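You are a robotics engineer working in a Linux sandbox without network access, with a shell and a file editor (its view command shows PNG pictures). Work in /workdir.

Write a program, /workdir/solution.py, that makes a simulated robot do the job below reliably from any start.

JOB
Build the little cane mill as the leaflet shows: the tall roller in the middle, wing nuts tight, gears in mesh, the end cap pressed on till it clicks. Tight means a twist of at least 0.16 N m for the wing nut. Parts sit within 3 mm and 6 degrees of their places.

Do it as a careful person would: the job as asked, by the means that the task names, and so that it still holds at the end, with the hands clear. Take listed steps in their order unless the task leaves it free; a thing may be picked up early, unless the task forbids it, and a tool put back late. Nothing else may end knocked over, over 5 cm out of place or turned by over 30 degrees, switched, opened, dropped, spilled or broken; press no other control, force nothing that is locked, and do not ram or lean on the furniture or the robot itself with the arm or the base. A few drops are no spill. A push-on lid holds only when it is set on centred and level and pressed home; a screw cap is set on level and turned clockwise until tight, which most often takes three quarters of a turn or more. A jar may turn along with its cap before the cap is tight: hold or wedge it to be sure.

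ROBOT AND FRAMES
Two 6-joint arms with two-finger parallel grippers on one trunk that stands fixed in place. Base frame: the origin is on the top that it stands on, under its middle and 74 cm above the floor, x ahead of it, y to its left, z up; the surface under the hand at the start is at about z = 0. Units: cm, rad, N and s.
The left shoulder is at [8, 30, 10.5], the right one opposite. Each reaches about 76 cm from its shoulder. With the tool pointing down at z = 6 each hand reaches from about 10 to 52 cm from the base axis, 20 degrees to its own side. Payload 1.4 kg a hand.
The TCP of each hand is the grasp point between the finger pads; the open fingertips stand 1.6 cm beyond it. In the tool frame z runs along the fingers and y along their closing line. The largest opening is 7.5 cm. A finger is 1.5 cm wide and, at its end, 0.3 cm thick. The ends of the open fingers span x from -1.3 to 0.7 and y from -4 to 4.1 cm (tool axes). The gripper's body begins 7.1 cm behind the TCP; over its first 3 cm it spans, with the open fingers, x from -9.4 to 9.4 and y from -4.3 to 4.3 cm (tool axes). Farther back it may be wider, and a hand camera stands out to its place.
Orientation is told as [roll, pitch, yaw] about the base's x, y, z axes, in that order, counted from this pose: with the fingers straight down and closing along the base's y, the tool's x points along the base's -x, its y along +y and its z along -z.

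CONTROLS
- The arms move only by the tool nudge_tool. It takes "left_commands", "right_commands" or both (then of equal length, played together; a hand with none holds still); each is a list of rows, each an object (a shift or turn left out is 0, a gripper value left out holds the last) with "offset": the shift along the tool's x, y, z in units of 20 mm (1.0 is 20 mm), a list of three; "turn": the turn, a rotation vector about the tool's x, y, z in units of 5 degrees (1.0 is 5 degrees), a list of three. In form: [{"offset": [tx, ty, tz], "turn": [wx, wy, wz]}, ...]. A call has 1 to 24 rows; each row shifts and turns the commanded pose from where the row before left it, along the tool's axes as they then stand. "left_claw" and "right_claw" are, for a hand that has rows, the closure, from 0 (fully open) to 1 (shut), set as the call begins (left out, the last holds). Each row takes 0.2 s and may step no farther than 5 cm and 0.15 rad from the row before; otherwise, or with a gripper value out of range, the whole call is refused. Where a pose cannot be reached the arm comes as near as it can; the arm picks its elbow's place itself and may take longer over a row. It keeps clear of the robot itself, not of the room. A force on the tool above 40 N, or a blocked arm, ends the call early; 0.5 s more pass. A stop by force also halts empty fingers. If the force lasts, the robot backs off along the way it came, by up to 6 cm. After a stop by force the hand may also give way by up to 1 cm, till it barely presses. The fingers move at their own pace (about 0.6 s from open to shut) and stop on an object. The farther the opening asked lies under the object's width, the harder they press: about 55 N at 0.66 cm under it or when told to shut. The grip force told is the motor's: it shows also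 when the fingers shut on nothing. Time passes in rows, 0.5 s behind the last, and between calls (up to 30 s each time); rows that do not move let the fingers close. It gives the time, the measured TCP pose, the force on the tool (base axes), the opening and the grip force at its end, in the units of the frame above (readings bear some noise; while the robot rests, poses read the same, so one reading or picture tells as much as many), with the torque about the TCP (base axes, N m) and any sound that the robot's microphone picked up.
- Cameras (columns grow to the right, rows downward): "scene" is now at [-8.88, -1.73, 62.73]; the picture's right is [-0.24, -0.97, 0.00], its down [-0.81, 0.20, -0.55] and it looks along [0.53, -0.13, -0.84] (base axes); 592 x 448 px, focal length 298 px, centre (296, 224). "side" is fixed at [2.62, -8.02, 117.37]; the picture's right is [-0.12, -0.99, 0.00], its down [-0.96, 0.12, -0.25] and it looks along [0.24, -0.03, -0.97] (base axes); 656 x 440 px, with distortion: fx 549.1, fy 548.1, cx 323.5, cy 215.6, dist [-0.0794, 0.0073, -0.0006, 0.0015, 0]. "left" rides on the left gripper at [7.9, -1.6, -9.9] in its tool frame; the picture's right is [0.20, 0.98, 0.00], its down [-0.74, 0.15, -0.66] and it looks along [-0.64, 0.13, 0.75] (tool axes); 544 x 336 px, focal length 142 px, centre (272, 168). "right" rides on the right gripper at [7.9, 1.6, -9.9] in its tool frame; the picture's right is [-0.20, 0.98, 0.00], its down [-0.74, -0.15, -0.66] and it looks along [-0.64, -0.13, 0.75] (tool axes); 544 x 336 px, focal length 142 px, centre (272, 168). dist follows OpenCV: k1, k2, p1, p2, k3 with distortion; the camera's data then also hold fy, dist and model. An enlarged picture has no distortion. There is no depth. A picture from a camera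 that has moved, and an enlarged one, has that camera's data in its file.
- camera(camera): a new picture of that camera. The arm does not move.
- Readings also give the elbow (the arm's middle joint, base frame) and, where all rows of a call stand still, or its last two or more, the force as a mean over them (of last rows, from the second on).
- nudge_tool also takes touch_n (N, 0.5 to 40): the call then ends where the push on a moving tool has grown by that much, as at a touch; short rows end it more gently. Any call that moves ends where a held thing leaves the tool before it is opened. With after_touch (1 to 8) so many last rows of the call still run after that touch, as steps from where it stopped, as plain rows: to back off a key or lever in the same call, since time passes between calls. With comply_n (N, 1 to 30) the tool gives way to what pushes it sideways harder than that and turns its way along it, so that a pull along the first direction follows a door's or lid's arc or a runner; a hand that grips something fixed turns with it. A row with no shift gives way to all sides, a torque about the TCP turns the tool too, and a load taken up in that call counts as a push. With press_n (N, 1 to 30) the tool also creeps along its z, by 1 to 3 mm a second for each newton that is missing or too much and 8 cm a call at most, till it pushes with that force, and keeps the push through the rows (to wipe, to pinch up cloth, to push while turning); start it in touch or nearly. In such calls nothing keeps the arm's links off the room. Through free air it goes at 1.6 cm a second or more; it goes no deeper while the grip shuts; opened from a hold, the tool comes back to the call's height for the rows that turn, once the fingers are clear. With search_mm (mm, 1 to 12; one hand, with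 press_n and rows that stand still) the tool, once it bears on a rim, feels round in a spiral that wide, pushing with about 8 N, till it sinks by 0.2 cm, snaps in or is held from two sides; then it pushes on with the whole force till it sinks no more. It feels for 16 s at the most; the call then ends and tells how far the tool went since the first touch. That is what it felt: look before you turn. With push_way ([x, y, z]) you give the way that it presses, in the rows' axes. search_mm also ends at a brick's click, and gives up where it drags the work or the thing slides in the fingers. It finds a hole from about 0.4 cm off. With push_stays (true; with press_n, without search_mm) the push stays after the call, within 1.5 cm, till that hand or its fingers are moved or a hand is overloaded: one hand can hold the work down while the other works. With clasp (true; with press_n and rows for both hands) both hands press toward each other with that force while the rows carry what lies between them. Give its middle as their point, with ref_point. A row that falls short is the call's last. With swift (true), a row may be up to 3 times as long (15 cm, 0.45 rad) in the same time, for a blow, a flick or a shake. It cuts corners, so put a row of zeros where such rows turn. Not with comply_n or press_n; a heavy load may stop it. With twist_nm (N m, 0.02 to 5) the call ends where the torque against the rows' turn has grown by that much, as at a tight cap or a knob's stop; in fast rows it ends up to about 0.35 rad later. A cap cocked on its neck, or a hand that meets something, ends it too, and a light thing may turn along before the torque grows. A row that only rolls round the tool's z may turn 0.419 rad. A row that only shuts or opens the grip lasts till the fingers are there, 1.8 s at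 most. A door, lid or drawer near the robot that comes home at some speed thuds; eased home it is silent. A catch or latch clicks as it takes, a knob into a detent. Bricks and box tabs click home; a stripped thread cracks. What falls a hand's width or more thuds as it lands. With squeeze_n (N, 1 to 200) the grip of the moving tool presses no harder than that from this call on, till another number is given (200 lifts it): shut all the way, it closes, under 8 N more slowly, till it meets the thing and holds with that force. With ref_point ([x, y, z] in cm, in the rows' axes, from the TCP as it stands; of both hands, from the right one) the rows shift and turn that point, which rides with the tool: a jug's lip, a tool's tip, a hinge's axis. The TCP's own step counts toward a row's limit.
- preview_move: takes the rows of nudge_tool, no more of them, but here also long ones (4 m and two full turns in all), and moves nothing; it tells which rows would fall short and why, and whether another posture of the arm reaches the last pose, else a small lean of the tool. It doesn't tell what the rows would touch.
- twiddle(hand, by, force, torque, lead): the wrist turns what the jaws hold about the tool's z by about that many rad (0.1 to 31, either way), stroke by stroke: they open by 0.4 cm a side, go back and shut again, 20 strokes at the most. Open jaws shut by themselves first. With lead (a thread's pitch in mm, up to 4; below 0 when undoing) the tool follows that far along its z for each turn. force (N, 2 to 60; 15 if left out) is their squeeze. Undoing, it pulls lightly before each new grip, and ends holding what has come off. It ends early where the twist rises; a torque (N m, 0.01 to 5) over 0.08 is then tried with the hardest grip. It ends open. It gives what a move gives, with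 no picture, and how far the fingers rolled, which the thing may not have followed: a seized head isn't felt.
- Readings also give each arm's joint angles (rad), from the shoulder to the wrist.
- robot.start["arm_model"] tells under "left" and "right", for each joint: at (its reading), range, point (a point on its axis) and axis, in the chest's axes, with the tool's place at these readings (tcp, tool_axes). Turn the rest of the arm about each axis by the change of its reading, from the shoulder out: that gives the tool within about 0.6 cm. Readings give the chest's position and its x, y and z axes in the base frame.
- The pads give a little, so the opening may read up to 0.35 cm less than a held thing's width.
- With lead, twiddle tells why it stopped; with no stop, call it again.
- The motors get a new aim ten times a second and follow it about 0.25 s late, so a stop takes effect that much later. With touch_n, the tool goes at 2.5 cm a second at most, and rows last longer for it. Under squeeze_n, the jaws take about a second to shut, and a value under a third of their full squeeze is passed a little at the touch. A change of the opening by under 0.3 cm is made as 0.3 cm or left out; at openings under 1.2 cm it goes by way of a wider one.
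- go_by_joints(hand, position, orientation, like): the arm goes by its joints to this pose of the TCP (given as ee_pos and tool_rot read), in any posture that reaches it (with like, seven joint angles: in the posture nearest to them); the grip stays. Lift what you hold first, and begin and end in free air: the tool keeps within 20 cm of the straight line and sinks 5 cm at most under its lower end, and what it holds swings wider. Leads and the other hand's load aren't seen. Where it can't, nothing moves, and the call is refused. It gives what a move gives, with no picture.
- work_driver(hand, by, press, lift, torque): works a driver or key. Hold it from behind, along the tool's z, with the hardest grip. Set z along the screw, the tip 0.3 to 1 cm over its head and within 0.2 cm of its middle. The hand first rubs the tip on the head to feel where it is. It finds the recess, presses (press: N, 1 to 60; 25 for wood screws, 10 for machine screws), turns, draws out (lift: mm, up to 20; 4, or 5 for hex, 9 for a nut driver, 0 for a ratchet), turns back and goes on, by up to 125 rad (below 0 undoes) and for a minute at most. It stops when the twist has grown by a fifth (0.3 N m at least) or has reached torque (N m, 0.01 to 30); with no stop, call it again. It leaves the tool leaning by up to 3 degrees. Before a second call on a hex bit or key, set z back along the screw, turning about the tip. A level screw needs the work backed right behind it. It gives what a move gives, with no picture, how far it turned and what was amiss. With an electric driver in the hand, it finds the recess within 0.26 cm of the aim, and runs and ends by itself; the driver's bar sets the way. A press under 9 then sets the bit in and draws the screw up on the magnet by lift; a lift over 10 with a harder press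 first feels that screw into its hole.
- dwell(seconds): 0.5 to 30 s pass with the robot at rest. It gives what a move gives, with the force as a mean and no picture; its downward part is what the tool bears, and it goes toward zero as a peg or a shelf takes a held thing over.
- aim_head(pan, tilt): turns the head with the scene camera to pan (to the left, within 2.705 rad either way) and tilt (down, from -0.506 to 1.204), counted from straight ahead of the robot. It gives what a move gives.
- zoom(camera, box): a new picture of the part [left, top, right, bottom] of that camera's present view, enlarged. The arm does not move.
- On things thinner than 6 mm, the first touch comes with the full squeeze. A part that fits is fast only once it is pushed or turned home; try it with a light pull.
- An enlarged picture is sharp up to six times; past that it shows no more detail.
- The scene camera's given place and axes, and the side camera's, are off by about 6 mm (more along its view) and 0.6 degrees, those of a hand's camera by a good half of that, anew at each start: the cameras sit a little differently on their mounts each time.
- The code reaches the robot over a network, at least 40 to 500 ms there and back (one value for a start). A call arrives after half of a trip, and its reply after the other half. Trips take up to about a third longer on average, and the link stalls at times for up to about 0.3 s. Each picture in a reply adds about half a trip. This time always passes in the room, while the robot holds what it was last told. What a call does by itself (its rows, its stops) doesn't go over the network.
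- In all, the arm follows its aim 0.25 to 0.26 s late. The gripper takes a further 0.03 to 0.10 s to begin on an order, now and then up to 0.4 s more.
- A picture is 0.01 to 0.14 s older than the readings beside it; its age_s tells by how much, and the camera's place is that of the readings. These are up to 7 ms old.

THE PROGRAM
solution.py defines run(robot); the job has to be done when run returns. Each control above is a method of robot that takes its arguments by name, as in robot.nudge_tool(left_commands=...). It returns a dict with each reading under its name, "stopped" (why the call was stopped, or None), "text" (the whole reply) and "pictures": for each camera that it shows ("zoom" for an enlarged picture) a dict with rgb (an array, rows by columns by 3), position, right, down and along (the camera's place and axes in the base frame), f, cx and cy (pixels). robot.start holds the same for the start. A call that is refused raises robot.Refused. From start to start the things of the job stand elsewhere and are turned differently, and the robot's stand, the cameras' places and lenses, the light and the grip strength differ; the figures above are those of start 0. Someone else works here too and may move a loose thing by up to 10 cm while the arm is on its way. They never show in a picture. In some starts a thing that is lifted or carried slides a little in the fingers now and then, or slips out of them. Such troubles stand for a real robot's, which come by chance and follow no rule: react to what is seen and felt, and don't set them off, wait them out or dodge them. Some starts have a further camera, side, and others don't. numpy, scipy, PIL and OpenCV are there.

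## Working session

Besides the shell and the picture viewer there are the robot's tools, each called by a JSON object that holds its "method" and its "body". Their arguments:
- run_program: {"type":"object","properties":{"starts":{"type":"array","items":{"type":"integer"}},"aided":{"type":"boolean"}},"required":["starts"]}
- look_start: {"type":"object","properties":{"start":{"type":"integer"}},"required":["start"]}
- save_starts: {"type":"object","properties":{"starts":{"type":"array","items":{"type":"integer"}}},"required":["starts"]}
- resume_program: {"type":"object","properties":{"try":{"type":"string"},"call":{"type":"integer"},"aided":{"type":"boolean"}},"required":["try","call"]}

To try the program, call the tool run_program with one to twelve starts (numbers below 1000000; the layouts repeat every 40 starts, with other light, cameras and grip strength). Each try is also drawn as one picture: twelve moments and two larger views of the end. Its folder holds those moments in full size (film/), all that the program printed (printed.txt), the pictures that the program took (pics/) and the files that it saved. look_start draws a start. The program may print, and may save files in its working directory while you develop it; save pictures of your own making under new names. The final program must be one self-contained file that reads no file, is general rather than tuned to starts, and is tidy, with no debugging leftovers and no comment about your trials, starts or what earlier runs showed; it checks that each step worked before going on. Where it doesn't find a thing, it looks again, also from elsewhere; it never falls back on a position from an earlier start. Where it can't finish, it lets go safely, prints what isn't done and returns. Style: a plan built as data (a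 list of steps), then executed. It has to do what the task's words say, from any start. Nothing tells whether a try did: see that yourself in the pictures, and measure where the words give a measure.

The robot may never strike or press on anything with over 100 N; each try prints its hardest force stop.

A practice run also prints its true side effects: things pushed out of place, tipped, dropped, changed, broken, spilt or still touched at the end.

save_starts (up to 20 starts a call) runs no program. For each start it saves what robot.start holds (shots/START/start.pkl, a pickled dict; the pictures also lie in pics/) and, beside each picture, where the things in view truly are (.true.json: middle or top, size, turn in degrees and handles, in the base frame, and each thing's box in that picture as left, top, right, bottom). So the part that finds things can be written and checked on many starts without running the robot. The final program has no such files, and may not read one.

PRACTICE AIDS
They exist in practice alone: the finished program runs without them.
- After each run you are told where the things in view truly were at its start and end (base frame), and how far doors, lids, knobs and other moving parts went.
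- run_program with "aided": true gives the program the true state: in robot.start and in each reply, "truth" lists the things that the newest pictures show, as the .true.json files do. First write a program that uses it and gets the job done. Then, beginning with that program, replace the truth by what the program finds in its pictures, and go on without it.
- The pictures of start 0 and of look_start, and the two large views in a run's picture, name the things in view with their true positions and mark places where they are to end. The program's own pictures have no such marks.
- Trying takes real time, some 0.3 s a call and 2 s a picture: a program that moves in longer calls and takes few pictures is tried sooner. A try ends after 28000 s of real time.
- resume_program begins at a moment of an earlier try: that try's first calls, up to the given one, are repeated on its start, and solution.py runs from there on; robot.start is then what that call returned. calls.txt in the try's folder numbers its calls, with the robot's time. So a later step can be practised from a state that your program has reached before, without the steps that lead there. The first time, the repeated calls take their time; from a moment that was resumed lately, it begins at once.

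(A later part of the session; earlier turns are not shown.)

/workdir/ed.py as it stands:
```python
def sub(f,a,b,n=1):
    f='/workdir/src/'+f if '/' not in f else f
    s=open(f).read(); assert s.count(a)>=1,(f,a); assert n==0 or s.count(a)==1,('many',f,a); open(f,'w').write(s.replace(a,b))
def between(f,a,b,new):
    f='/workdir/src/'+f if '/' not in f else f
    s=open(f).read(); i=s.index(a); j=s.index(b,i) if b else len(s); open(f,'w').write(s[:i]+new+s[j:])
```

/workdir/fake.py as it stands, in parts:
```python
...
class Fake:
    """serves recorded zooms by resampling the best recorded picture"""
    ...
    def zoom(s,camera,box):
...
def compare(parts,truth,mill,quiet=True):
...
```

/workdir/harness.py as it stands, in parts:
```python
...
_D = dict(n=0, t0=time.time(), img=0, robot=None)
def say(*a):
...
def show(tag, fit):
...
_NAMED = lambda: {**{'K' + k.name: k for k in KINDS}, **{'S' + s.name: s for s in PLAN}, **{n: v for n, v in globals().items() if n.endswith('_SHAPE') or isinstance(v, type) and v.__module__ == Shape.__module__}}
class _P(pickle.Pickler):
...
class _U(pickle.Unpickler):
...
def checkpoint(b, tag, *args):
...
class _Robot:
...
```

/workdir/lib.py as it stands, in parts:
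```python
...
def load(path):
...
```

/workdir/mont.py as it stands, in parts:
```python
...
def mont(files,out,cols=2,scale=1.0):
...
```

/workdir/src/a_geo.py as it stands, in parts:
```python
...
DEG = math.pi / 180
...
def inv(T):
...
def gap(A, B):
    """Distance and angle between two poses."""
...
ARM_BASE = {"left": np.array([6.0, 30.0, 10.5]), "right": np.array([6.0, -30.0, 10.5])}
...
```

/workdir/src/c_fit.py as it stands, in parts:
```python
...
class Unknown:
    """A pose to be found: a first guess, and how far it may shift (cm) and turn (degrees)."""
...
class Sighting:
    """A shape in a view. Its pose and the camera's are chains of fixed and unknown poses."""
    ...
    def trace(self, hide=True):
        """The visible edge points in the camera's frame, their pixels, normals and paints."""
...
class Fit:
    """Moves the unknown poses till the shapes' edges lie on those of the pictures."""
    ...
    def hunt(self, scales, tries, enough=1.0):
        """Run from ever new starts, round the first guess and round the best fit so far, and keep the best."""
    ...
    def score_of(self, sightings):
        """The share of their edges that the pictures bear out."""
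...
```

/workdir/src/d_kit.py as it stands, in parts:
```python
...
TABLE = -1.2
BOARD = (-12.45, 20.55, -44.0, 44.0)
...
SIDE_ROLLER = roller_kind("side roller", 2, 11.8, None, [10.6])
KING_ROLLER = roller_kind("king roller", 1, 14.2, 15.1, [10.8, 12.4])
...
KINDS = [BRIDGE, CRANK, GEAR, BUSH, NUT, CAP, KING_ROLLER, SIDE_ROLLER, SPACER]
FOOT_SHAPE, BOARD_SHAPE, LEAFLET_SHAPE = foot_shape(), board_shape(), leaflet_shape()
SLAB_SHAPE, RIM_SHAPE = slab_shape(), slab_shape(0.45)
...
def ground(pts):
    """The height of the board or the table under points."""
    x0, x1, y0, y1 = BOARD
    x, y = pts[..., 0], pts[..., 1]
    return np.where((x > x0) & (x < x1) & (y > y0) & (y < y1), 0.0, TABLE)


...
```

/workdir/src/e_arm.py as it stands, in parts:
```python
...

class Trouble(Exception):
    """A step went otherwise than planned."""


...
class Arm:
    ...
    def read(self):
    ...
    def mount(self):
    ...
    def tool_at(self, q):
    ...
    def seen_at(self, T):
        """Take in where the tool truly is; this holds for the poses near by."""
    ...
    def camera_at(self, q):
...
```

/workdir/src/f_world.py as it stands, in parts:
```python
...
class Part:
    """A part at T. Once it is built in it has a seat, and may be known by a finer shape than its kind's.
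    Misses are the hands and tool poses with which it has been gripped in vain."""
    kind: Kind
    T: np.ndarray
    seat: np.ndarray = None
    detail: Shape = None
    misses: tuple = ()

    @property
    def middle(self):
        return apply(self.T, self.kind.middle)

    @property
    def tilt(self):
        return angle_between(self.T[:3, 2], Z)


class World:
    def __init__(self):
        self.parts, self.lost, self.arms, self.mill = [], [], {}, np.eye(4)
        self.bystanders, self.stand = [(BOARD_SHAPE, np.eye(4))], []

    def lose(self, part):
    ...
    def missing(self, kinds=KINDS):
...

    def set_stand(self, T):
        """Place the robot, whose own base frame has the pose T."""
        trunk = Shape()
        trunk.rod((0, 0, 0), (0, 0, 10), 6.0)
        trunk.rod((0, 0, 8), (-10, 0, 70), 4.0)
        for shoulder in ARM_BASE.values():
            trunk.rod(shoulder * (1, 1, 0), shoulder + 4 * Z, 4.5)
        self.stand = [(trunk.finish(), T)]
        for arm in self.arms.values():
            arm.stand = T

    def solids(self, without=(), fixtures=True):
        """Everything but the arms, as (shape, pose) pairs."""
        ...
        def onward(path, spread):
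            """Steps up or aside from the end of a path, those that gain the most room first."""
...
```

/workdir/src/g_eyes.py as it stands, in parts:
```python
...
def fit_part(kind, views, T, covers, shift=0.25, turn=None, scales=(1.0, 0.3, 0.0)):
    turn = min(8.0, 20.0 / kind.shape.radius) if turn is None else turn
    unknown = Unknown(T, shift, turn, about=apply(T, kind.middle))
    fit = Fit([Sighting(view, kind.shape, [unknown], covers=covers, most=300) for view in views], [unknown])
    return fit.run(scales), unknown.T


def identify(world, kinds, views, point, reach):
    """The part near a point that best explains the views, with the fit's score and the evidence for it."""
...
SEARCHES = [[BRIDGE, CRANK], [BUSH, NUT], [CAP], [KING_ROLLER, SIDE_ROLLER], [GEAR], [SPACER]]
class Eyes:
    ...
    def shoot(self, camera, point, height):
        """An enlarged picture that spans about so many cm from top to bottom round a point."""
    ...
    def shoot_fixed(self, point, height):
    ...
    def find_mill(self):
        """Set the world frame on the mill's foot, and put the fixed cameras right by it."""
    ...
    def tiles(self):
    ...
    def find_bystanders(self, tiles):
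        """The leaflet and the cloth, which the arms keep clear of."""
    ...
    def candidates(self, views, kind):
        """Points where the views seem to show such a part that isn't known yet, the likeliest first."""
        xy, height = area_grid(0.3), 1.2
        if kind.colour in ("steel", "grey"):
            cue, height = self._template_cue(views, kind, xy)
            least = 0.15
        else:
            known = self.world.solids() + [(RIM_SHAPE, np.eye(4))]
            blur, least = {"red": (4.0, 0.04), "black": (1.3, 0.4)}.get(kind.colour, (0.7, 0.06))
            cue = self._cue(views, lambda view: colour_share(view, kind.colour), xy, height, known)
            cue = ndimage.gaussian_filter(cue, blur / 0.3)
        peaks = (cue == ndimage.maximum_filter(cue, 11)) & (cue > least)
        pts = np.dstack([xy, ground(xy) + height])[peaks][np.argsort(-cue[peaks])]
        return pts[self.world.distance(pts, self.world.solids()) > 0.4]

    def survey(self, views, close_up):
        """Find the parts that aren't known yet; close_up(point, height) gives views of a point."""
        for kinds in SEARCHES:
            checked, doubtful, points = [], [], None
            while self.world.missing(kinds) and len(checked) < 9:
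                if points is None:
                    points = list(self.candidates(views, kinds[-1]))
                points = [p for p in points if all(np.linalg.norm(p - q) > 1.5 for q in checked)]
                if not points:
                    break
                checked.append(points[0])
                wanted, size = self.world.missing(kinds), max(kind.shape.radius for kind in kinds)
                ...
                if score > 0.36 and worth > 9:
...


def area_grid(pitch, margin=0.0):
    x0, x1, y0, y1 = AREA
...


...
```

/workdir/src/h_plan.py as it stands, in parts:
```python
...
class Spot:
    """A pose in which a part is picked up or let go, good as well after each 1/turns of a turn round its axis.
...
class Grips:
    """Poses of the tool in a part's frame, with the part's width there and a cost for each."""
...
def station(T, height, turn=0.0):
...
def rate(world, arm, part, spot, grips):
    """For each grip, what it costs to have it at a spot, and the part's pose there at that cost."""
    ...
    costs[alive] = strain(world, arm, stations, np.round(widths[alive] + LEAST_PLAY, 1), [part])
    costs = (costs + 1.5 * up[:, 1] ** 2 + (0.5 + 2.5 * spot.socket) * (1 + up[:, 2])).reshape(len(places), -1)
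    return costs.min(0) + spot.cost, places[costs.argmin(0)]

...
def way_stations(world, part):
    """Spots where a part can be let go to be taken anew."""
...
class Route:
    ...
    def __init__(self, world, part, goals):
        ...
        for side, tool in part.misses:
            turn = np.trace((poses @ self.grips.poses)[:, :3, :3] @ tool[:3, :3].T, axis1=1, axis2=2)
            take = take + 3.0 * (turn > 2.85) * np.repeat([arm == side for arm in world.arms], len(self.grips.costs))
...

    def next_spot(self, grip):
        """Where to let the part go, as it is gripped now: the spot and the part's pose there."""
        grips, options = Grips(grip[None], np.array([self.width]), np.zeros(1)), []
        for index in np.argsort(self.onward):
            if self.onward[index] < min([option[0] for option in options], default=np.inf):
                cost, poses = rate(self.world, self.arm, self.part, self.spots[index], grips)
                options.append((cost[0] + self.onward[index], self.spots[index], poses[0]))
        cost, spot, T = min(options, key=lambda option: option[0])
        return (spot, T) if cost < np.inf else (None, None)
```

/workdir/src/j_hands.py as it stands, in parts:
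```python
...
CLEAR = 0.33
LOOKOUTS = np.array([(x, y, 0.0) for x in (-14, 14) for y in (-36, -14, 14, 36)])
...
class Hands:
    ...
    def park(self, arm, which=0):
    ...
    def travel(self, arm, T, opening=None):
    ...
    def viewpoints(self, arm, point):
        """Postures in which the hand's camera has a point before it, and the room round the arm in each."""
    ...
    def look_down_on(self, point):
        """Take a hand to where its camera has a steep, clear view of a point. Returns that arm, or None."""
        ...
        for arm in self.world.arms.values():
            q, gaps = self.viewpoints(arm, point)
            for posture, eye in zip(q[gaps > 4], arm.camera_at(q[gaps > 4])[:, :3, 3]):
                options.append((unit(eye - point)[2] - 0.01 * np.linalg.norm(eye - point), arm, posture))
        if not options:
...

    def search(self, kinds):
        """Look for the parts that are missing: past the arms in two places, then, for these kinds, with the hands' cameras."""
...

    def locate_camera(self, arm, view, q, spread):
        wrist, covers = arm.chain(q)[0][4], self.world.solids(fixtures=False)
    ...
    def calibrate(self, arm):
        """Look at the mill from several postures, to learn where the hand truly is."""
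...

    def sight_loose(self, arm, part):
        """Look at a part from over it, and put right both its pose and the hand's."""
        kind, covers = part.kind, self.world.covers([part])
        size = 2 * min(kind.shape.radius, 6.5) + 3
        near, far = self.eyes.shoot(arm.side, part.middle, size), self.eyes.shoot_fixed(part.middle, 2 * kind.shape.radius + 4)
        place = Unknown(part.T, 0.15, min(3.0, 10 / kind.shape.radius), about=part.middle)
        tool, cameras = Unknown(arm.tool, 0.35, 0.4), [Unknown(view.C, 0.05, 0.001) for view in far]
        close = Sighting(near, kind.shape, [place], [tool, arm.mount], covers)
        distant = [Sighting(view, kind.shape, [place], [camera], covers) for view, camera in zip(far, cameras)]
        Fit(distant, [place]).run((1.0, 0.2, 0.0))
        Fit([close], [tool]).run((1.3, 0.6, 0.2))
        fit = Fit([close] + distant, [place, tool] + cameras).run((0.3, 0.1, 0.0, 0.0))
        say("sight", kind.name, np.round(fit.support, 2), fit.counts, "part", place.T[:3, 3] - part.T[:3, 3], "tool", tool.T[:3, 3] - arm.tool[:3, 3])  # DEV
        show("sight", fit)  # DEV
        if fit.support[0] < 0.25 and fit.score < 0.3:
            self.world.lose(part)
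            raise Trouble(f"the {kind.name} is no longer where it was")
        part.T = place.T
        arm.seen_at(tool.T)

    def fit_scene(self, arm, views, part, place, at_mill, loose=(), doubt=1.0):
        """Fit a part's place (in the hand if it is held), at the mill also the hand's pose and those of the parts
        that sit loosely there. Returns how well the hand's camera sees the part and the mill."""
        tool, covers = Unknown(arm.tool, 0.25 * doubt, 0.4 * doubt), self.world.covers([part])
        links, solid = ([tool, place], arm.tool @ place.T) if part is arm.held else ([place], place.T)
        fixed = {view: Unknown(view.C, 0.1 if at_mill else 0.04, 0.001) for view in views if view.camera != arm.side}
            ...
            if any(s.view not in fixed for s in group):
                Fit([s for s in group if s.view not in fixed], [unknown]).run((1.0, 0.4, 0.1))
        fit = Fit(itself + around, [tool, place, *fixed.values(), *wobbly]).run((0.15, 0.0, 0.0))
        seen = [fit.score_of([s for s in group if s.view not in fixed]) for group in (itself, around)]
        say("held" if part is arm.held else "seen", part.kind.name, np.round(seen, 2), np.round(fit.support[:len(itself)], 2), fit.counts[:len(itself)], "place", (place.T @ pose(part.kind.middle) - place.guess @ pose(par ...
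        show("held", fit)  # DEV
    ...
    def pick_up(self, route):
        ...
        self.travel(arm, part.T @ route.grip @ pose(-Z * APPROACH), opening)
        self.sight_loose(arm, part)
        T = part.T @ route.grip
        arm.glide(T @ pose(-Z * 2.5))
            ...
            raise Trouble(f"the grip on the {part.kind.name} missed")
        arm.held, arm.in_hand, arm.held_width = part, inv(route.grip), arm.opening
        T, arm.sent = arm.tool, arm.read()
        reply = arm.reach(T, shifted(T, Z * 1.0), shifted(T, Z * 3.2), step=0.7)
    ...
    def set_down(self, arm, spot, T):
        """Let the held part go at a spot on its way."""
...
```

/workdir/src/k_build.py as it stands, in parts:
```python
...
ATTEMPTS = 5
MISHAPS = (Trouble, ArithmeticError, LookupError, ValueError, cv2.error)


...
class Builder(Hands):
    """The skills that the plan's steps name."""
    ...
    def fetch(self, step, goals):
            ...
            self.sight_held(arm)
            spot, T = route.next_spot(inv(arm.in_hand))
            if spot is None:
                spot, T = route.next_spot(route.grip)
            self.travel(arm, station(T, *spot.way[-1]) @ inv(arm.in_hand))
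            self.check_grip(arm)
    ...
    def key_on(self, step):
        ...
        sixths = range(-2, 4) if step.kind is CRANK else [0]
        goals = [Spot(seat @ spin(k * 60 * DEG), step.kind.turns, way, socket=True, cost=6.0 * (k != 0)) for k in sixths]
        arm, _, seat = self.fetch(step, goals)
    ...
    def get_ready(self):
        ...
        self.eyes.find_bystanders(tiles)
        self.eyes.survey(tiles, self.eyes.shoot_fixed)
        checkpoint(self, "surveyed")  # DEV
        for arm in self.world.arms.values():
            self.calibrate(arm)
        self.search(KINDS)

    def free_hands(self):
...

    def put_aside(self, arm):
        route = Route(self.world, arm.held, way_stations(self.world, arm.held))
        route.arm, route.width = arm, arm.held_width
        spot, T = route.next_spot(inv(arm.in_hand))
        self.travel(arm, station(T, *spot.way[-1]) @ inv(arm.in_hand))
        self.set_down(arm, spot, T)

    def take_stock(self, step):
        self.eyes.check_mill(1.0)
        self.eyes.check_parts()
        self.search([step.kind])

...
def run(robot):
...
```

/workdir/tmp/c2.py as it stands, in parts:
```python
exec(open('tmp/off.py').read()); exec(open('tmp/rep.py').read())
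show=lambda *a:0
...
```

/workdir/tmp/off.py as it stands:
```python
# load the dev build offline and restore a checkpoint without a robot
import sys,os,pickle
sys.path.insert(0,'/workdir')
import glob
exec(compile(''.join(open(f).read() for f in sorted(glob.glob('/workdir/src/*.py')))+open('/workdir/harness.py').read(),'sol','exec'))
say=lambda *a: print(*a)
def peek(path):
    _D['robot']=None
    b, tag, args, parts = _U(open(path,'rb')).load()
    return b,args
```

```bash
cd /workdir && python3 - <<'E'
from ed import *
# --- tray
sub('d_kit.py','''    """The height of the board or the table under points."""
    x0, x1, y0, y1 = BOARD
    x, y = pts[..., 0], pts[..., 1]
    return np.where((x > x0) & (x < x1) & (y > y0) & (y < y1), 0.0, TABLE)''','''    """The height of the foot's tray, the board or the table under points."""
    x0, x1, y0, y1 = BOARD
    x, y = pts[..., 0], pts[..., 1]
    return np.where((x > x0) & (x < x1) & (y > y0) & (y < y1), 1.0 * ((abs(x) < 5.8) & (abs(y) < 12.8)), TABLE)''')
sub('g_eyes.py','''            known = self.world.solids() + [(RIM_SHAPE, np.eye(4))]
''','''            in_tray = kind.colour != "red" and any(part.kind.colour == kind.colour for part in self.world.lost)
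            known = [solid for solid in self.world.solids() if not in_tray or solid[0] is not FOOT_SHAPE] + [(RIM_SHAPE, np.eye(4))]
''')
# --- fit_part with a loose hand camera
sub('g_eyes.py','''    fit = Fit([Sighting(view, kind.shape, [unknown], covers=covers, most=300) for view in views], [unknown])
    return''','''    cameras = {view: [Unknown(view.C, 0.2, 0.001)] for view in views if view.camera in ARM_BASE and len(views) > 1}
    sightings = [Sighting(view, kind.shape, [unknown], cameras.get(view), covers, 300) for view in views]
    fit = Fit(sightings, sum(cameras.values(), [unknown]))
    return''')
between('g_eyes.py','    def survey(self, views, close_up):','def area_grid','''    def name_part(self, kinds, close_up, point):
        """Look for a missing part at a point. If one is clearly there, it is known from now on; if a hint of one, it is a lead."""
        size = max(kind.shape.radius for kind in kinds)
        worth, score, part = identify(self.world, self.world.missing(kinds), close_up(point, 2 * size + 6), point, 1.2 + 0.25 * size)
        say("  ", point, part.kind.name, "score %.2f worth %.1f" % (score, worth), part.middle, "%.0f" % (part.tilt / DEG))  # DEV
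        if score > 0.36 and worth > 9:
            self.world.parts.append(part)
            return True
        if score > 0.26 and worth > 4:
            self.world.leads.append((worth, part))
        return False

    def survey(self, views, close_up):
        """Find the parts that aren't known yet; close_up(point, height) gives views of a point."""
        for kinds in SEARCHES:
            checked, points = [], None
            while self.world.missing(kinds) and len(checked) < 9:
                if points is None:
                    points = list(self.candidates(views, kinds[-1]))
                points = [p for p in points if all(np.linalg.norm(p - q) > 1.5 for q in checked)]
                if not points:
                    break
                checked.append(points[0])
                if self.name_part(kinds, close_up, points[0]):
                    points = None


''')
sub('f_world.py','self.parts, self.lost, self.arms, self.mill = [], [], {}, np.eye(4)','self.parts, self.lost, self.leads, self.arms, self.mill = [], [], [], {}, np.eye(4)')
sub('f_world.py','''    def set_stand(self, T):''','''    def open_leads(self, kinds):
        """Where the pictures have hinted at a missing part, the likeliest first."""
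        leads = []
        for _, part in sorted(self.leads, key=lambda lead: -lead[0]):
            if part.kind in self.missing(kinds) and all(np.linalg.norm(part.middle - p.middle) > 1.5 for p in self.parts + leads):
                leads.append(part)
        return leads

    def set_stand(self, T):''')
sub('f_world.py','''    Misses are the hands and tool poses with which it has been gripped in vain."""''','''    Misses are the hands and tool poses with which it has been gripped in vain; home is where it was last taken from."""''')
sub('f_world.py','''    misses: tuple = ()
''','''    misses: tuple = ()
    home: np.ndarray = None
''')
between('j_hands.py','    def search(self, kinds):','    def locate_camera','''    def look_past_arms(self, parkings):
        for which in parkings:
            if self.world.missing():
                for arm in self.world.arms.values():
                    self.park(arm, which)
                self.eyes.survey(self.eyes.tiles(), self.eyes.shoot_fixed)

    def look_closely(self, kinds):
        """Look for the missing parts of these kinds with the hands' cameras: where they may be, then all round."""
        eyes, world = self.eyes, self.world

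        def close_up(point, height):
            return [eyes.shoot(arm.side, point, height)] + eyes.shoot_fixed(point, height)

        for lead in world.open_leads(kinds)[:5]:
            arm = self.look_down_on(lead.middle) if world.missing([lead.kind]) else None
            if arm:
                eyes.name_part(next(group for group in SEARCHES if lead.kind in group), close_up, lead.middle)
        for point in [part.middle * (1, 1, 0) for part in world.lost[-1:]] + list(LOOKOUTS):
            arm = self.look_down_on(point) if world.missing(kinds) else None
            if arm:
                eyes.survey([eyes.shoot(arm.side, point, 38.0)], close_up)
        for lead in world.open_leads(kinds):
            if world.missing([lead.kind]):
                world.parts.append(lead)
        world.leads = []

''')
sub('j_hands.py','''            q, gaps = self.viewpoints(arm, point)
            for posture, eye in zip(q[gaps > 4], arm.camera_at(q[gaps > 4])[:, :3, 3]):''','''            q, gaps = self.viewpoints(arm, point)
            q = q[(gaps > 4) & (arm.tool_at(q)[:, 2, 3] > 17)]
            for posture, eye in zip(q, arm.camera_at(q)[:, :3, 3]):''')
sub('k_build.py','''        self.eyes.survey(tiles, self.eyes.shoot_fixed)
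        checkpoint(self, "surveyed")  # DEV
        for arm in self.world.arms.values():
            self.calibrate(arm)
        self.search(KINDS)''','''        self.eyes.survey(tiles, self.eyes.shoot_fixed)
        self.look_past_arms([1])
        checkpoint(self, "surveyed")  # DEV
        for arm in self.world.arms.values():
            self.calibrate(arm)
        self.look_closely(KINDS)''')
sub('k_build.py','''        self.search([step.kind])''','''        self.look_past_arms([0, 1])
        self.look_closely([step.kind])''')
# --- sightings
between('j_hands.py','    def sight_loose(self, arm, part):','    def fit_scene','''    def sight_loose(self, arm, part):
        """Look at a part from over it, and put right both its pose and the hand's. Returns whether it lies as was thought."""
        kind, world = part.kind, self.world
        covers, size = world.covers([part]), 2 * min(kind.shape.radius, 6.5) + 3
        near, far = self.eyes.shoot(arm.side, part.middle, size), self.eyes.shoot_fixed(part.middle, 2 * kind.shape.radius + 4)
        place = Unknown(part.T, 0.15, min(3.0, 10 / kind.shape.radius), about=part.middle)
        tool, cameras = Unknown(arm.tool, 0.3, 0.4), [Unknown(view.C, 0.05, 0.001) for view in far]
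        close = Sighting(near, kind.shape, [place], [tool, arm.mount], covers)
        distant = [Sighting(view, kind.shape, [place], [camera], covers) for view, camera in zip(far, cameras)]
        Fit(distant, [place]).run((1.0, 0.2, 0.0))
        Fit([close], [tool]).hunt((1.3, 0.6, 0.2, 0.0), 4, 0.5)
        fit = Fit([close] + distant, [place, tool] + cameras).run((0.3, 0.1, 0.0, 0.0))
        say("sight", kind.name, np.round(fit.support, 2), fit.counts, "part", place.T[:3, 3] - part.T[:3, 3], "tool", tool.T[:3, 3] - arm.tool[:3, 3])  # DEV
        show("sight", fit)  # DEV
        if fit.score > CLEAR and gap(tool.T, arm.tool)[0] < 1.0:
            part.T = place.T
            arm.seen_at(tool.T)
            return True
        world.lose(part)
        if not self.eyes.name_part([kind], lambda *span: [self.eyes.shoot(arm.side, *span)] + self.eyes.shoot_fixed(*span), part.middle):
            raise Trouble(f"the {kind.name} is no longer where it was")
        world.parts[-1].misses = part.misses + ((arm.side, arm.tool),)
        return False

''')
sub('j_hands.py','''        self.sight_loose(arm, part)
        T = part.T @ route.grip''','''        if not self.sight_loose(arm, part):
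            return False
        T = part.T @ route.grip''')
sub('j_hands.py','''        arm.held, arm.in_hand, arm.held_width = part, inv(route.grip), arm.opening
''','''        arm.held, arm.in_hand, arm.held_width, part.home = part, inv(route.grip), arm.opening, part.T
''')
sub('j_hands.py','''                Fit([s for s in group if s.view not in fixed], [unknown]).run((1.0, 0.4, 0.1))
        fit = Fit(itself + around, [tool, place, *fixed.values(), *wobbly]).run((0.15, 0.0, 0.0))
        seen = [fit.score_of([s for s in group if s.view not in fixed]) for group in (itself, around)]
''','''                Fit([s for s in group if s.view not in fixed], [unknown]).hunt((1.0, 0.4, 0.1, 0.0), 4, 0.4)
        blind = at_mill and sum(len(s.trace()[1]) for s in around if s.view not in fixed) < 120
        fit = Fit(itself + around, [tool, place, *fixed.values(), *wobbly]).run((0.5, 0.15, 0.0, 0.0)[1 - blind:])
        seen = [fit.score_of([s for s in group if s.view not in fixed]) for group in (itself, around)]
        if blind:
            seen[1] = min(fit.score_of([s for s in group if s.view in fixed]) for group in (itself, around))
''')
sub('j_hands.py','Returns how well the hand\'s camera sees the part and the mill."""','Returns how well the hand\'s camera sees the part, and how well it or else the fixed\n        cameras see where the hand is."""')
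# --- planner
sub('h_plan.py','''            turn = np.trace((poses @ self.grips.poses)[:, :3, :3] @ tool[:3, :3].T, axis1=1, axis2=2)''','''            turn = np.trace((poses @ np.tile(self.grips.poses, (2, 1, 1)))[:, :3, :3] @ tool[:3, :3].T, axis1=1, axis2=2)''')
sub('h_plan.py','''    costs = (costs + 1.5 * up[:, 1] ** 2 + (0.5 + 2.5 * spot.socket) * (1 + up[:, 2])).reshape(len(places), -1)
''','''    looking_away = np.maximum(up @ arm.mount[:, 2] + 0.45, 0)
    costs = costs + 1.5 * up[:, 1] ** 2 + 0.5 * (1 + up[:, 2]) + spot.socket * (2.5 * (1 + up[:, 2]) + 5.0 * looking_away)
    costs = costs.reshape(len(places), -1)
''')
between('h_plan.py','    def next_spot(self, grip):',None,'''    def next_spot(self, grip):
        return best_spot(self.world, self.arm, self.part, grip, self.width, self.spots, self.onward)


def best_spot(world, arm, part, grip, width, spots, onward):
    """Where to let a part go, as it is gripped: the spot and the part's pose there, or None."""
    grips, best = Grips(grip[None], np.array([width]), np.zeros(1)), (np.inf, None)
    for index in np.argsort(onward):
        if onward[index] < best[0]:
            cost, poses = rate(world, arm, part, spots[index], grips)
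            best = min(best, (cost[0] + onward[index], (spots[index], poses[0])), key=lambda option: option[0])
    return best[1]
''')
sub('k_build.py','''            spot, T = route.next_spot(inv(arm.in_hand))
            if spot is None:
                spot, T = route.next_spot(route.grip)
            self.travel''','''            spot, T = route.next_spot(inv(arm.in_hand)) or route.next_spot(route.grip)
            self.travel''')
between('k_build.py','    def put_aside(self, arm):','    def take_stock','''    def put_aside(self, arm):
        """Lay the held part down in a free place, or else back where it was taken from."""
        home = Spot(arm.held.home, 1, cost=1.0)
        spots, home.rest = way_stations(self.world, arm.held) + [home], home
        spot, T = best_spot(self.world, arm, arm.held, inv(arm.in_hand), arm.held_width, spots, np.zeros(len(spots))) or (home, home.T)
        self.travel(arm, station(T, *spot.way[-1]) @ inv(arm.in_hand))
        self.set_down(arm, spot, T)

''')
sub('k_build.py','MISHAPS = (Trouble, ArithmeticError, LookupError, ValueError, cv2.error)\n','')
sub('k_build.py','MISHAPS','Exception',0)
sub('k_build.py','cost=6.0 * (k != 0)','cost=12.0 * (k != 0)')
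E
grep -n "def set_down" -A10 src/j_hands.py; cat build.py; cat truth.py; python3 - <<'E'
import json
t=json.load(open('/workdir/shots/6/pics/000_scene.true.json'))
for x in (t if isinstance(t,list) else t['things']): print({k:v for k,v in x.items() if k!='box'})
E
```

```text
339:    def set_down(self, arm, spot, T):
340-        """Let the held part go at a spot on its way."""
341-        part = arm.held
342-        if spot.socket:
343-            self.put_in(arm, T, (2.0,))
344-        else:
345-            self.lower(arm, T, most=3.0)
346-        self.let_go(arm)
347-        part.T = spot.rest.T
348-
349-    def rise(self, arm):
import glob,sys,re
src=''.join(open(f).read() for f in sorted(glob.glob('/workdir/src/*.py')))
if sys.argv[1]=='final': src=''.join(l for l in src.splitlines(True) if not l.rstrip().endswith('# DEV'))
else:
    src+=open('/workdir/harness.py').read()
    if len(sys.argv)>2: src+=open(sys.argv[2]).read()
open('/workdir/solution.py','w').write(src); compile(src,'s','exec'); print(len(src.splitlines()),'lines')
import symtable, builtins
top = symtable.symtable(src, 's', 'exec'); known = {s.get_name() for s in top.get_symbols() if s.is_assigned() or s.is_imported() or s.is_namespace()} | set(dir(builtins))
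used = set()
def walk(t):
    for s in t.get_symbols():
        if s.is_referenced() and (s.is_global() or t is top):
            used.add(s.get_name())
            if s.get_name() not in known: print('UNDEFINED', s.get_name(), 'in', t.get_name())
    for c in t.get_children(): walk(c)
walk(top)
attrs = set(re.findall(r'def (\w+)', src)) | set(re.findall(r'self\.(\w+)[^=\n]*=', src)) | set(re.findall(r', self\.(\w+)', src)) | set(re.findall(r'^    (\w+): ', src, re.M))
for n in sorted(set(re.findall(r'\b(?:self|arm|world|eyes|part|step|route|kind|spot)\.(\w+)', src)) - attrs): print('ATTR?', n)
if sys.argv[1] == 'final':
    print('unused:', sorted(n for n in known - set(dir(builtins)) - used), [n for n in re.findall(r'    def (\w+)', src) if len(re.findall(r'\b' + n + r'\b', src)) < 2])
import json,glob,pickle
def truth(s):
    out=[]
    for f in sorted(glob.glob(f'shots/{s}/pics/*.true.json')):
        for t in json.load(open(f))['things']:
            if not any(o['name']==t['name'] and o['centre']==t['centre'] for o in out): out.append(t)
    return sorted(out,key=lambda t:t['name'])
def start(s): return pickle.load(open(f'shots/{s}/start.pkl','rb'))
{'name': 'bronze bush', 'centre': [34.3, 17.9, 2.4], 'size': [2.8, 2.8, 2.3], 'yaw': 123.0, 'tilt': 0, 'foot_top_z': [1.2, 3.5]}
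{'name': 'side roller', 'centre': [41.7, 20.8, 7.1], 'size': [4.7, 4.7, 11.8], 'yaw': -95.0, 'tilt': 0, 'foot_top_z': [1.2, 13.0]}
{'name': 'iron gear', 'centre': [49.7, -40.8, 2.4], 'size': [5.7, 5.7, 2.4], 'yaw': -78.0, 'tilt': 0, 'foot_top_z': [1.2, 3.6]}
{'name': 'bronze bush', 'centre': [36.6, 0.1, 2.4], 'size': [2.8, 2.8, 2.3], 'yaw': 14.0, 'tilt': 0, 'foot_top_z': [1.2, 3.5]}
{'name': 'king roller', 'centre': [52.5, -12.3, 3.5], 'size': [4.7, 4.7, 15.1], 'yaw': 3.0, 'tilt': 90, 'foot_top_z': [0.9, 6.1]}
{'name': 'iron gear', 'centre': [46.5, -51.0, 2.4], 'size': [5.7, 5.7, 2.4], 'yaw': -90.0, 'tilt': 0, 'foot_top_z': [1.2, 3.6]}
{'name': 'bronze bush', 'centre': [18.8, 6.5, 1.2], 'size': [2.8, 2.8, 2.3], 'yaw': 134.0, 'tilt': 75, 'foot_top_z': [-0.7, 3.2]}
{'name': 'side roller', 'centre': [52.0, 9.3, 7.1], 'size': [4.7, 4.7, 11.8], 'yaw': 112.0, 'tilt': 0, 'foot_top_z': [1.2, 13.0]}
{'name': 'iron gear', 'centre': [45.0, -58.7, 2.4], 'size': [5.7, 5.7, 2.4], 'yaw': 76.0, 'tilt': 0, 'foot_top_z': [1.2, 3.6]}
{'name': 'spacer tube', 'centre': [27.0, 6.0, 5.0], 'size': [1.8, 1.7, 7.5], 'yaw': -90.0, 'tilt': 0, 'foot_top_z': [1.2, 8.7]}
{'name': 'spacer tube', 'centre': [27.0, -2.0, 5.0], 'size': [1.8, 1.7, 7.5], 'yaw': -90.0, 'tilt': 0, 'foot_top_z': [1.2, 8.7]}
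{'name': 'bridge plate', 'centre': [47.5, -22.0, 2.5], 'size': [25.0, 4.6, 1.0], 'yaw': -90.0, 'tilt': 0, 'foot_top_z': [2.0, 3.0]}
{'name': 'mill crank', 'centre': [33.6, -53.5, 4.7], 'size': [15.6, 2.5, 7.0], 'yaw': -133.0, 'tilt': 0, 'foot_top_z': [1.2, 8.2]}
{'name': 'wing nut', 'centre': [18.8, -21.5, 1.5], 'size': [4.2, 1.8, 2.1], 'yaw': 180.0, 'tilt': 48, 'foot_top_z': [-0.8, 3.7]}
{'name': 'wing nut', 'centre': [17.2, -62.7, 0.8], 'size': [4.2, 1.8, 2.1], 'yaw': -79.0, 'tilt': 125, 'foot_top_z': [-0.6, 2.1]}
{'name': 'end cap', 'centre': [28.5, -67.5, 0.8], 'size': [2.2, 2.2, 1.5], 'yaw': -2.0, 'tilt': 0, 'foot_top_z': [0.0, 1.5]}
```

```bash
cd /workdir && cat fake.py | head -60; cat tmp/s2.py | head -30; cat tmp/pl.py | head -40; ls runs | head -30 | tr '\n' ' '
```

```text
exec(open('/workdir/lib.py').read())
def say(*a): print(*a,flush=True)
class Fake:
    """serves recorded zooms by resampling the best recorded picture"""
    class Refused(Exception): pass
    def __init__(s,st):
        s.L=load('/workdir/runs/011_start%d/data.pkl'%st); s.truth=s.L[-1]['truth']
        full={e['cam']:e for e in s.L if e['tag']=='full'}
        s.start=dict(full['scene']['state']); s.start['pictures']={c:e['pic'] for c,e in full.items()}
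        for side in('left','right'):
            C=read_pose(s.start,side)@pose((7.9,0,-9.9)); s.start['pictures'][side]=dict(position=C[:3,3],right=C[:3,0],down=C[:3,1],along=C[:3,2])
        b=[t for t in s.truth if t['name']=='bridge plate'][0]['centre']; s.mill=np.array([b[0]-15,b[1],1.2])
    def zoom(s,camera,box):
        p=s.start['pictures'][camera]; h,w=p['rgb'].shape[:2]; K=np.array([[p['f'],0,p['cx']],[0,p.get('fy',p['f']),p['cy']],[0,0,1.]]); D=np.array(p.get('dist',np.zeros(5)),float)
        a,b=cv2.undistortPoints(np.array(box,float).reshape(2,1,2),K,D)[:,0]; f=w/(b[0]-a[0]); c=np.array([w,h])/2-f*(a+b)/2
        u,v=np.meshgrid(np.arange(w)+.5,np.arange(h)+.5); n=np.dstack([(u-c[0])/f,(v-c[1])/f]); r2=(n*n).sum(-1,keepdims=True)
        uv=n*(1+D[0]*r2+D[1]*r2*r2)*[K[0,0],K[1,1]]+K[:2,2]-.5; im=cv2.remap(p['rgb'],uv.astype(np.float32),None,cv2.INTER_CUBIC)
        Z_=[e['pic'] for e in s.L[:-1] if e['cam']==camera and e['tag']!='full']
        for q in sorted(Z_,key=lambda q:(round(q['f']/p['f']),-np.linalg.norm((np.array(q['rgb'].shape[1::-1])/2-[q['cx'],q['cy']])/q['f']-(a+b)/2))):
            uv=(n*q['f']+[q['cx']-.5,q['cy']-.5]).astype(np.float32); m=(uv>1).all(-1)&(uv<np.array(q['rgb'].shape[1::-1])-2).all(-1)
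            if m.any(): src=q['rgb'] if q['f']<1.4*f else cv2.GaussianBlur(q['rgb'],(0,0),.4*q['f']/f); im[m]=cv2.remap(src,uv,None,cv2.INTER_CUBIC)[m]
        return dict(pictures=dict(zoom=dict(p,rgb=im,f=f,cx=c[0],cy=c[1],dist=None)))
NAMES={'bronze bush':'bush','side roller':'side roller','king roller':'king roller','iron gear':'gear','spacer tube':'spacer','bridge plate':'bridge','mill crank':'crank','wing nut':'wing nut','end cap':'end cap'}
def compare(parts,truth,mill,quiet=True):
    left=list(parts); out=[]
    for t in truth:
        if t['name'] not in NAMES: continue
        c=np.array(t['centre'])-mill; P=[p for p in left if p.kind.name==NAMES[t['name']]]
        p=min(P,key=lambda p:np.linalg.norm(p.middle-c)) if P else None
        if p is None or np.linalg.norm(p.middle-c)>2.5: out.append('MISS %s %s tilt %s'%(t['name'],c,t['tilt'])); continue
        left.remove(p); d=p.middle-c; dt=p.tilt/DEG-t['tilt']
        if not quiet or np.linalg.norm(d)>.35 or abs(dt)>7: out.append('%s %s d %s tilt %s%+.0f'%(t['name'],c,d.round(2),t['tilt'],dt))
    return out+['EXTRA %s %s'%(p.kind.name,p.middle) for p in left]
exec(open('fake.py').read())
say=lambda *a:None
for st in map(int,sys.argv[1:]):
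    r=Fake(st); link=Link(r); w=World(); w.arms={s:Arm(link,s) for s in('left','right')}; e=Eyes(link,w)
    e.find_mill(); tiles=e.tiles(); e.find_bystanders(tiles)
    e.survey(tiles,e.shoot_fixed); print(st,compare(w.parts,r.truth,r.mill))
    pickle.dump(dict(parts=[(p.kind.name,p.T) for p in w.parts],leaflet=w.fixtures[2][1],heap=[(s.half[0],T) for s,T in w.fixtures[3:]],stand=w.stand[0][1]),open('tmp/world%d.pkl'%st,'wb'))
exec(open('fake.py').read())
KN={k.name:k for k in KINDS}
def world_of(st):
    r=Fake(44); link=Link(r); w=World(); w.arms={s:Arm(link,s) for s in('left','right')}; d=pickle.load(open('tmp/world%d.pkl'%st,'rb'))
    w.set_stand(d['stand']); w.parts=[Part(KN[n],T) for n,T in d['parts']]; w.fixtures+=[(LEAFLET_SHAPE,d['leaflet'])]+[(heap_shape(r),T) for r,T in d['heap']]
    return w
def lean(T): return '%.0f%s'%(angle_between(T[:3,2],-Z)/DEG,'b' if T[2,0]<0 else 't')
if __name__=='__main__':
  for st in map(int,sys.argv[1:]):
    w=world_of(st); out=[]; t00=time.time()
    for step in PLAN:
        if not w.loose(step.kind): continue
        goal=goals_of(step); o=step.name+':'
        for k in range(5):
            t0=time.time(); r=min((Route(w,p,goal) for p in w.loose(step.kind)),key=lambda r:r.cost); p=r.part
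            if r.cost==np.inf: o+=' FAIL %s t%.0f'%(p.middle.round(0),p.tilt/DEG); break
            spot,T=r.next_spot(r.grip); o+=' %s%.1f t%.0f w%.1f %s>%s'%(r.arm.side[0],r.cost,p.tilt/DEG,r.width,lean(r.start@r.grip),lean(T@r.grip))
            if spot in goal: o+=" sw%.0f"%(spot.way[-1][1]/DEG) if p.kind is BRIDGE else ""; break
            p.T=spot.rest.T; o+=' H' if spot.socket else ''
        p.T=p.seat=goal[0].T
        if k or r.cost>3: out.append(o)
    print(st,inv(w.stand[0][1])[:2,3].round(0),'%.0fs'%(time.time()-t00)); print('  '+'\n  '.join(out),flush=True)
002_start1 004_start0 005_start2 006_start2 006_start9 007_start9 008_start38 010_start9 011_start40 011_start41 011_start44 011_start45 011_start46 011_start51 011_start53 011_start56 011_start58 011_start65 011_start74 011_start78 012_start20 012_start9 013_start20 014_start20 015_start20 016_start20 017_start20 018_start20 019_start20 020_start20 
```

```bash
cd /workdir && mkdir -p tmp/worlds && cat > tmp/s3.py <<'E'
# offline survey on recorded pictures -> tmp/worlds/N.pkl
exec(open('tmp/off.py').read())
def load(f):
    return pickle.load(open(f,'rb'))
src=open('fake.py').read(); exec(src[src.index('class Fake'):])
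say=lambda *a:None
for st in map(int,sys.argv[1:]):
    t=time.time(); r=Fake(st); R=_Robot(r); R.zoom=lambda **k: dict(r.zoom(**k),text=''); b=Builder(R); e=b.eyes
    e.find_mill(); tiles=e.tiles(); e.find_bystanders(tiles)
    e.survey(tiles,e.shoot_fixed); print(st,'%.0fs'%(time.time()-t),compare(b.world.parts,r.truth,r.mill),[(p.kind.name,p.middle) for p in b.world.open_leads(KINDS)],flush=True)
    b.world.parts+=b.world.open_leads(KINDS)[:1]
    with open('tmp/worlds/%d.pkl'%st,'wb') as f:
        p=_P(f); p.names={id(v):n for n,v in _NAMED().items()}; p.dump((b,'',(),None))
E
grep -n "def load" lib.py
export OMP_NUM_THREADS=1 OPENBLAS_NUM_THREADS=1; python3 tmp/s3.py 44 45 46 51 53 > tmp/a.txt 2>&1 & python3 tmp/s3.py 56 58 65 74 78 > tmp/b.txt 2>&1; wait; cat tmp/a.txt tmp/b.txt
```

```text
52:def load(path):
Traceback (most recent call last):
  File "/workdir/tmp/s3.py", line 9, in <module>
    e.find_mill(); tiles=e.tiles(); e.find_bystanders(tiles)
    ~~~~~~~~~~~^^
  File "sol", line 1534, in find_mill
  File "sol", line 1521, in shoot
IndexError: index 1 is out of bounds for axis 0 with size 1
Traceback (most recent call last):
  File "/workdir/tmp/s3.py", line 9, in <module>
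    e.find_mill(); tiles=e.tiles(); e.find_bystanders(tiles)
    ~~~~~~~~~~~^^
  File "sol", line 1534, in find_mill
  File "sol", line 1521, in shoot
IndexError: index 1 is out of bounds for axis 0 with size 1
```

```bash
cd /workdir && sed -n 50,62p lib.py; python3 - <<'E'
from ed import *
s=open('lib.py').read(); i=s.index('def load(path)'); j=s.find('\ndef ',i+5)
sub('/workdir/tmp/s3.py',"def load(f):\n    return pickle.load(open(f,'rb'))\n", s[i:j if j>0 else None]+'\n')
E
export OMP_NUM_THREADS=1 OPENBLAS_NUM_THREADS=1; python3 tmp/s3.py 44 45 46 51 53 > tmp/a.txt 2>&1 & python3 tmp/s3.py 56 58 65 74 78 > tmp/b.txt 2>&1; wait; cat tmp/a.txt tmp/b.txt
```

```text
    print('sd',' '.join('%s:%.3f'%(k,x) for k,x in zip(keys,np.sqrt(np.diag(np.linalg.inv(H))))))
    return D
def load(path):
    L=pickle.load(open(path,'rb'))
    for e in L:
        if 'pic' in e and e['pic']['rgb'].ndim<3: e['pic']['rgb']=cv2.imdecode(e['pic']['rgb'],1)
    return L
44 65s [] []
45 71s ['MISS side roller [24.7 27.2  1.6] tilt 100', 'MISS end cap [-15.9 -36.2  -0.4] tilt 180'] [('side roller', array([24.65, 27.21,  1.63])), ('end cap', array([-15.76, -36.12,  -0.28]))]
46 67s ['MISS king roller [20.   9.7  2.3] tilt 90', 'MISS side roller [19.5 31.3  5.9] tilt 0', 'EXTRA side roller [19.85 11.31  2.33]', 'EXTRA king roller [19.5  31.3   7.58]'] []
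51 71s ['MISS wing nut [-10.2 -39.5   1.1] tilt 0'] [('wing nut', array([-10.19, -39.47,   1.02]))]
53 81s ['MISS wing nut [ -8.8 -34.2   1.1] tilt 0', 'MISS end cap [ -5.  -41.1   0.8] tilt 0'] [('wing nut', array([ -8.83, -34.17,   1.07])), ('end cap', array([ -5.02, -41.06,   0.75]))]
56 70s ['MISS wing nut [-10.8 -41.2   1.1] tilt 0', 'MISS end cap [ -4.5 -29.6   0.8] tilt 0'] [('end cap', array([ -4.51, -29.58,   0.75])), ('wing nut', array([-10.85, -41.15,   1.08])), ('end cap', array([ 22.  , -32.85,   2.33]))]
58 62s [] []
65 67s ['MISS iron gear [  3.4 -41.    1.2] tilt 0'] [('gear', array([  3.36, -40.96,   1.28]))]
74 68s ['MISS wing nut [-15.6 -35.1  -0.3] tilt 90', 'MISS end cap [ -5.9 -39.7   0.8] tilt 0'] [('end cap', array([ -5.89, -39.66,   0.75]))]
78 86s ['MISS side roller [21.2 27.1  4.7] tilt 0', 'MISS wing nut [ -7.5 -32.9   1.1] tilt 0', 'MISS end cap [ -7.5 -45.7  -0.2] tilt 90'] [('end cap', array([ -7.48, -45.63,  -0.13])), ('wing nut', array([ -7.51, -32.86,   1.05]))]
```

```bash
cd /workdir && cat > tmp/s4.py <<'E'
exec(open('tmp/off.py').read())
s=open('tmp/s3.py').read(); exec(s[s.index('def load'):s.index('say=lambda')])
ims=[]
for st in map(int,sys.argv[1:]):
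    r=Fake(st); R=_Robot(r); R.zoom=lambda **k: dict(r.zoom(**k),text=''); _D['robot']=R
    b,_,_,_=_U(open('tmp/worlds/%d.pkl'%st,'rb')).load(); w=b.world
    for p in [p for p in w.parts if p.kind.colour=='steel']:
        w.parts.remove(p); views=b.eyes.shoot_fixed(p.middle,22.)
        out=[identify(w,[k],views,p.middle,3.2) for k in (KING_ROLLER,SIDE_ROLLER)]
        t=min([t for t in r.truth if 'roller' in t['name']],key=lambda t:np.linalg.norm(np.array(t['centre'])-r.mill-p.middle))
        print(st,t['name'],t['tilt'],['%.1f/%.2f'%o[:2] for o in out],'%.1f'%(out[0][0]-out[1][0]),flush=True)
        if st==46: ims+=[v.rgb[:440,:590,::-1] for v in views]
        w.parts.append(p)
if ims:
    from mont import mont; mont(ims,'tmp/m.png',2,0.8)
E
export OMP_NUM_THREADS=1 OPENBLAS_NUM_THREADS=1; python3 tmp/s4.py 44 45 46 51 53 > tmp/a.txt 2>&1 & python3 tmp/s4.py 56 58 65 74 78 > tmp/b.txt 2>&1; wait; cat tmp/a.txt tmp/b.txt
```

```text
44 side roller 0 ['13.3/0.38', '17.1/0.47'] -3.8
44 king roller 90 ['22.8/0.46', '20.1/0.46'] 2.7
44 side roller 90 ['13.0/0.36', '14.4/0.38'] -1.5
45 king roller 0 ['17.5/0.42', '14.0/0.40'] 3.6
45 side roller 0 ['10.5/0.33', '13.6/0.39'] -3.1
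45 side roller 100 ['9.2/0.32', '11.0/0.35'] -1.8
46 side roller 0 ['14.8/0.39', '18.7/0.46'] -3.9
46 king roller 90 ['26.5/0.49', '15.9/0.42'] 10.6
46 side roller 0 ['13.6/0.37', '17.4/0.44'] -3.8
51 king roller 90 ['24.0/0.45', '20.2/0.46'] 3.8
51 side roller 0 ['17.3/0.41', '19.6/0.47'] -2.3
51 side roller 0 ['13.4/0.36', '16.7/0.43'] -3.3
53 king roller 0 ['21.1/0.46', '18.3/0.46'] 2.8
53 side roller 90 ['13.9/0.37', '14.9/0.40'] -1.0
53 side roller 0 ['16.6/0.39', '20.1/0.47'] -3.5
56 side roller 90 ['23.0/0.45', '18.2/0.44'] 4.8
56 king roller 90 ['18.7/0.41', '14.9/0.40'] 3.8
56 side roller 0 ['15.4/0.39', '17.8/0.45'] -2.5
58 side roller 0 ['-8.3/0.16', '-7.2/0.14'] -1.1
58 king roller 102 ['16.7/0.41', '16.2/0.42'] 0.5
58 side roller 0 ['11.9/0.37', '15.0/0.45'] -3.2
65 king roller 90 ['21.8/0.45', '19.7/0.44'] 2.1
65 side roller 0 ['18.5/0.43', '21.3/0.49'] -2.8
65 side roller 0 ['13.1/0.36', '16.8/0.44'] -3.7
74 king roller 0 ['20.6/0.46', '18.3/0.46'] 2.3
74 side roller 0 ['14.1/0.37', '17.0/0.43'] -2.9
74 side roller 0 ['16.6/0.40', '19.8/0.47'] -3.2
78 side roller 90 ['13.7/0.36', '16.5/0.42'] -2.8
78 king roller 101 ['14.2/0.38', '12.5/0.38'] 1.7
```

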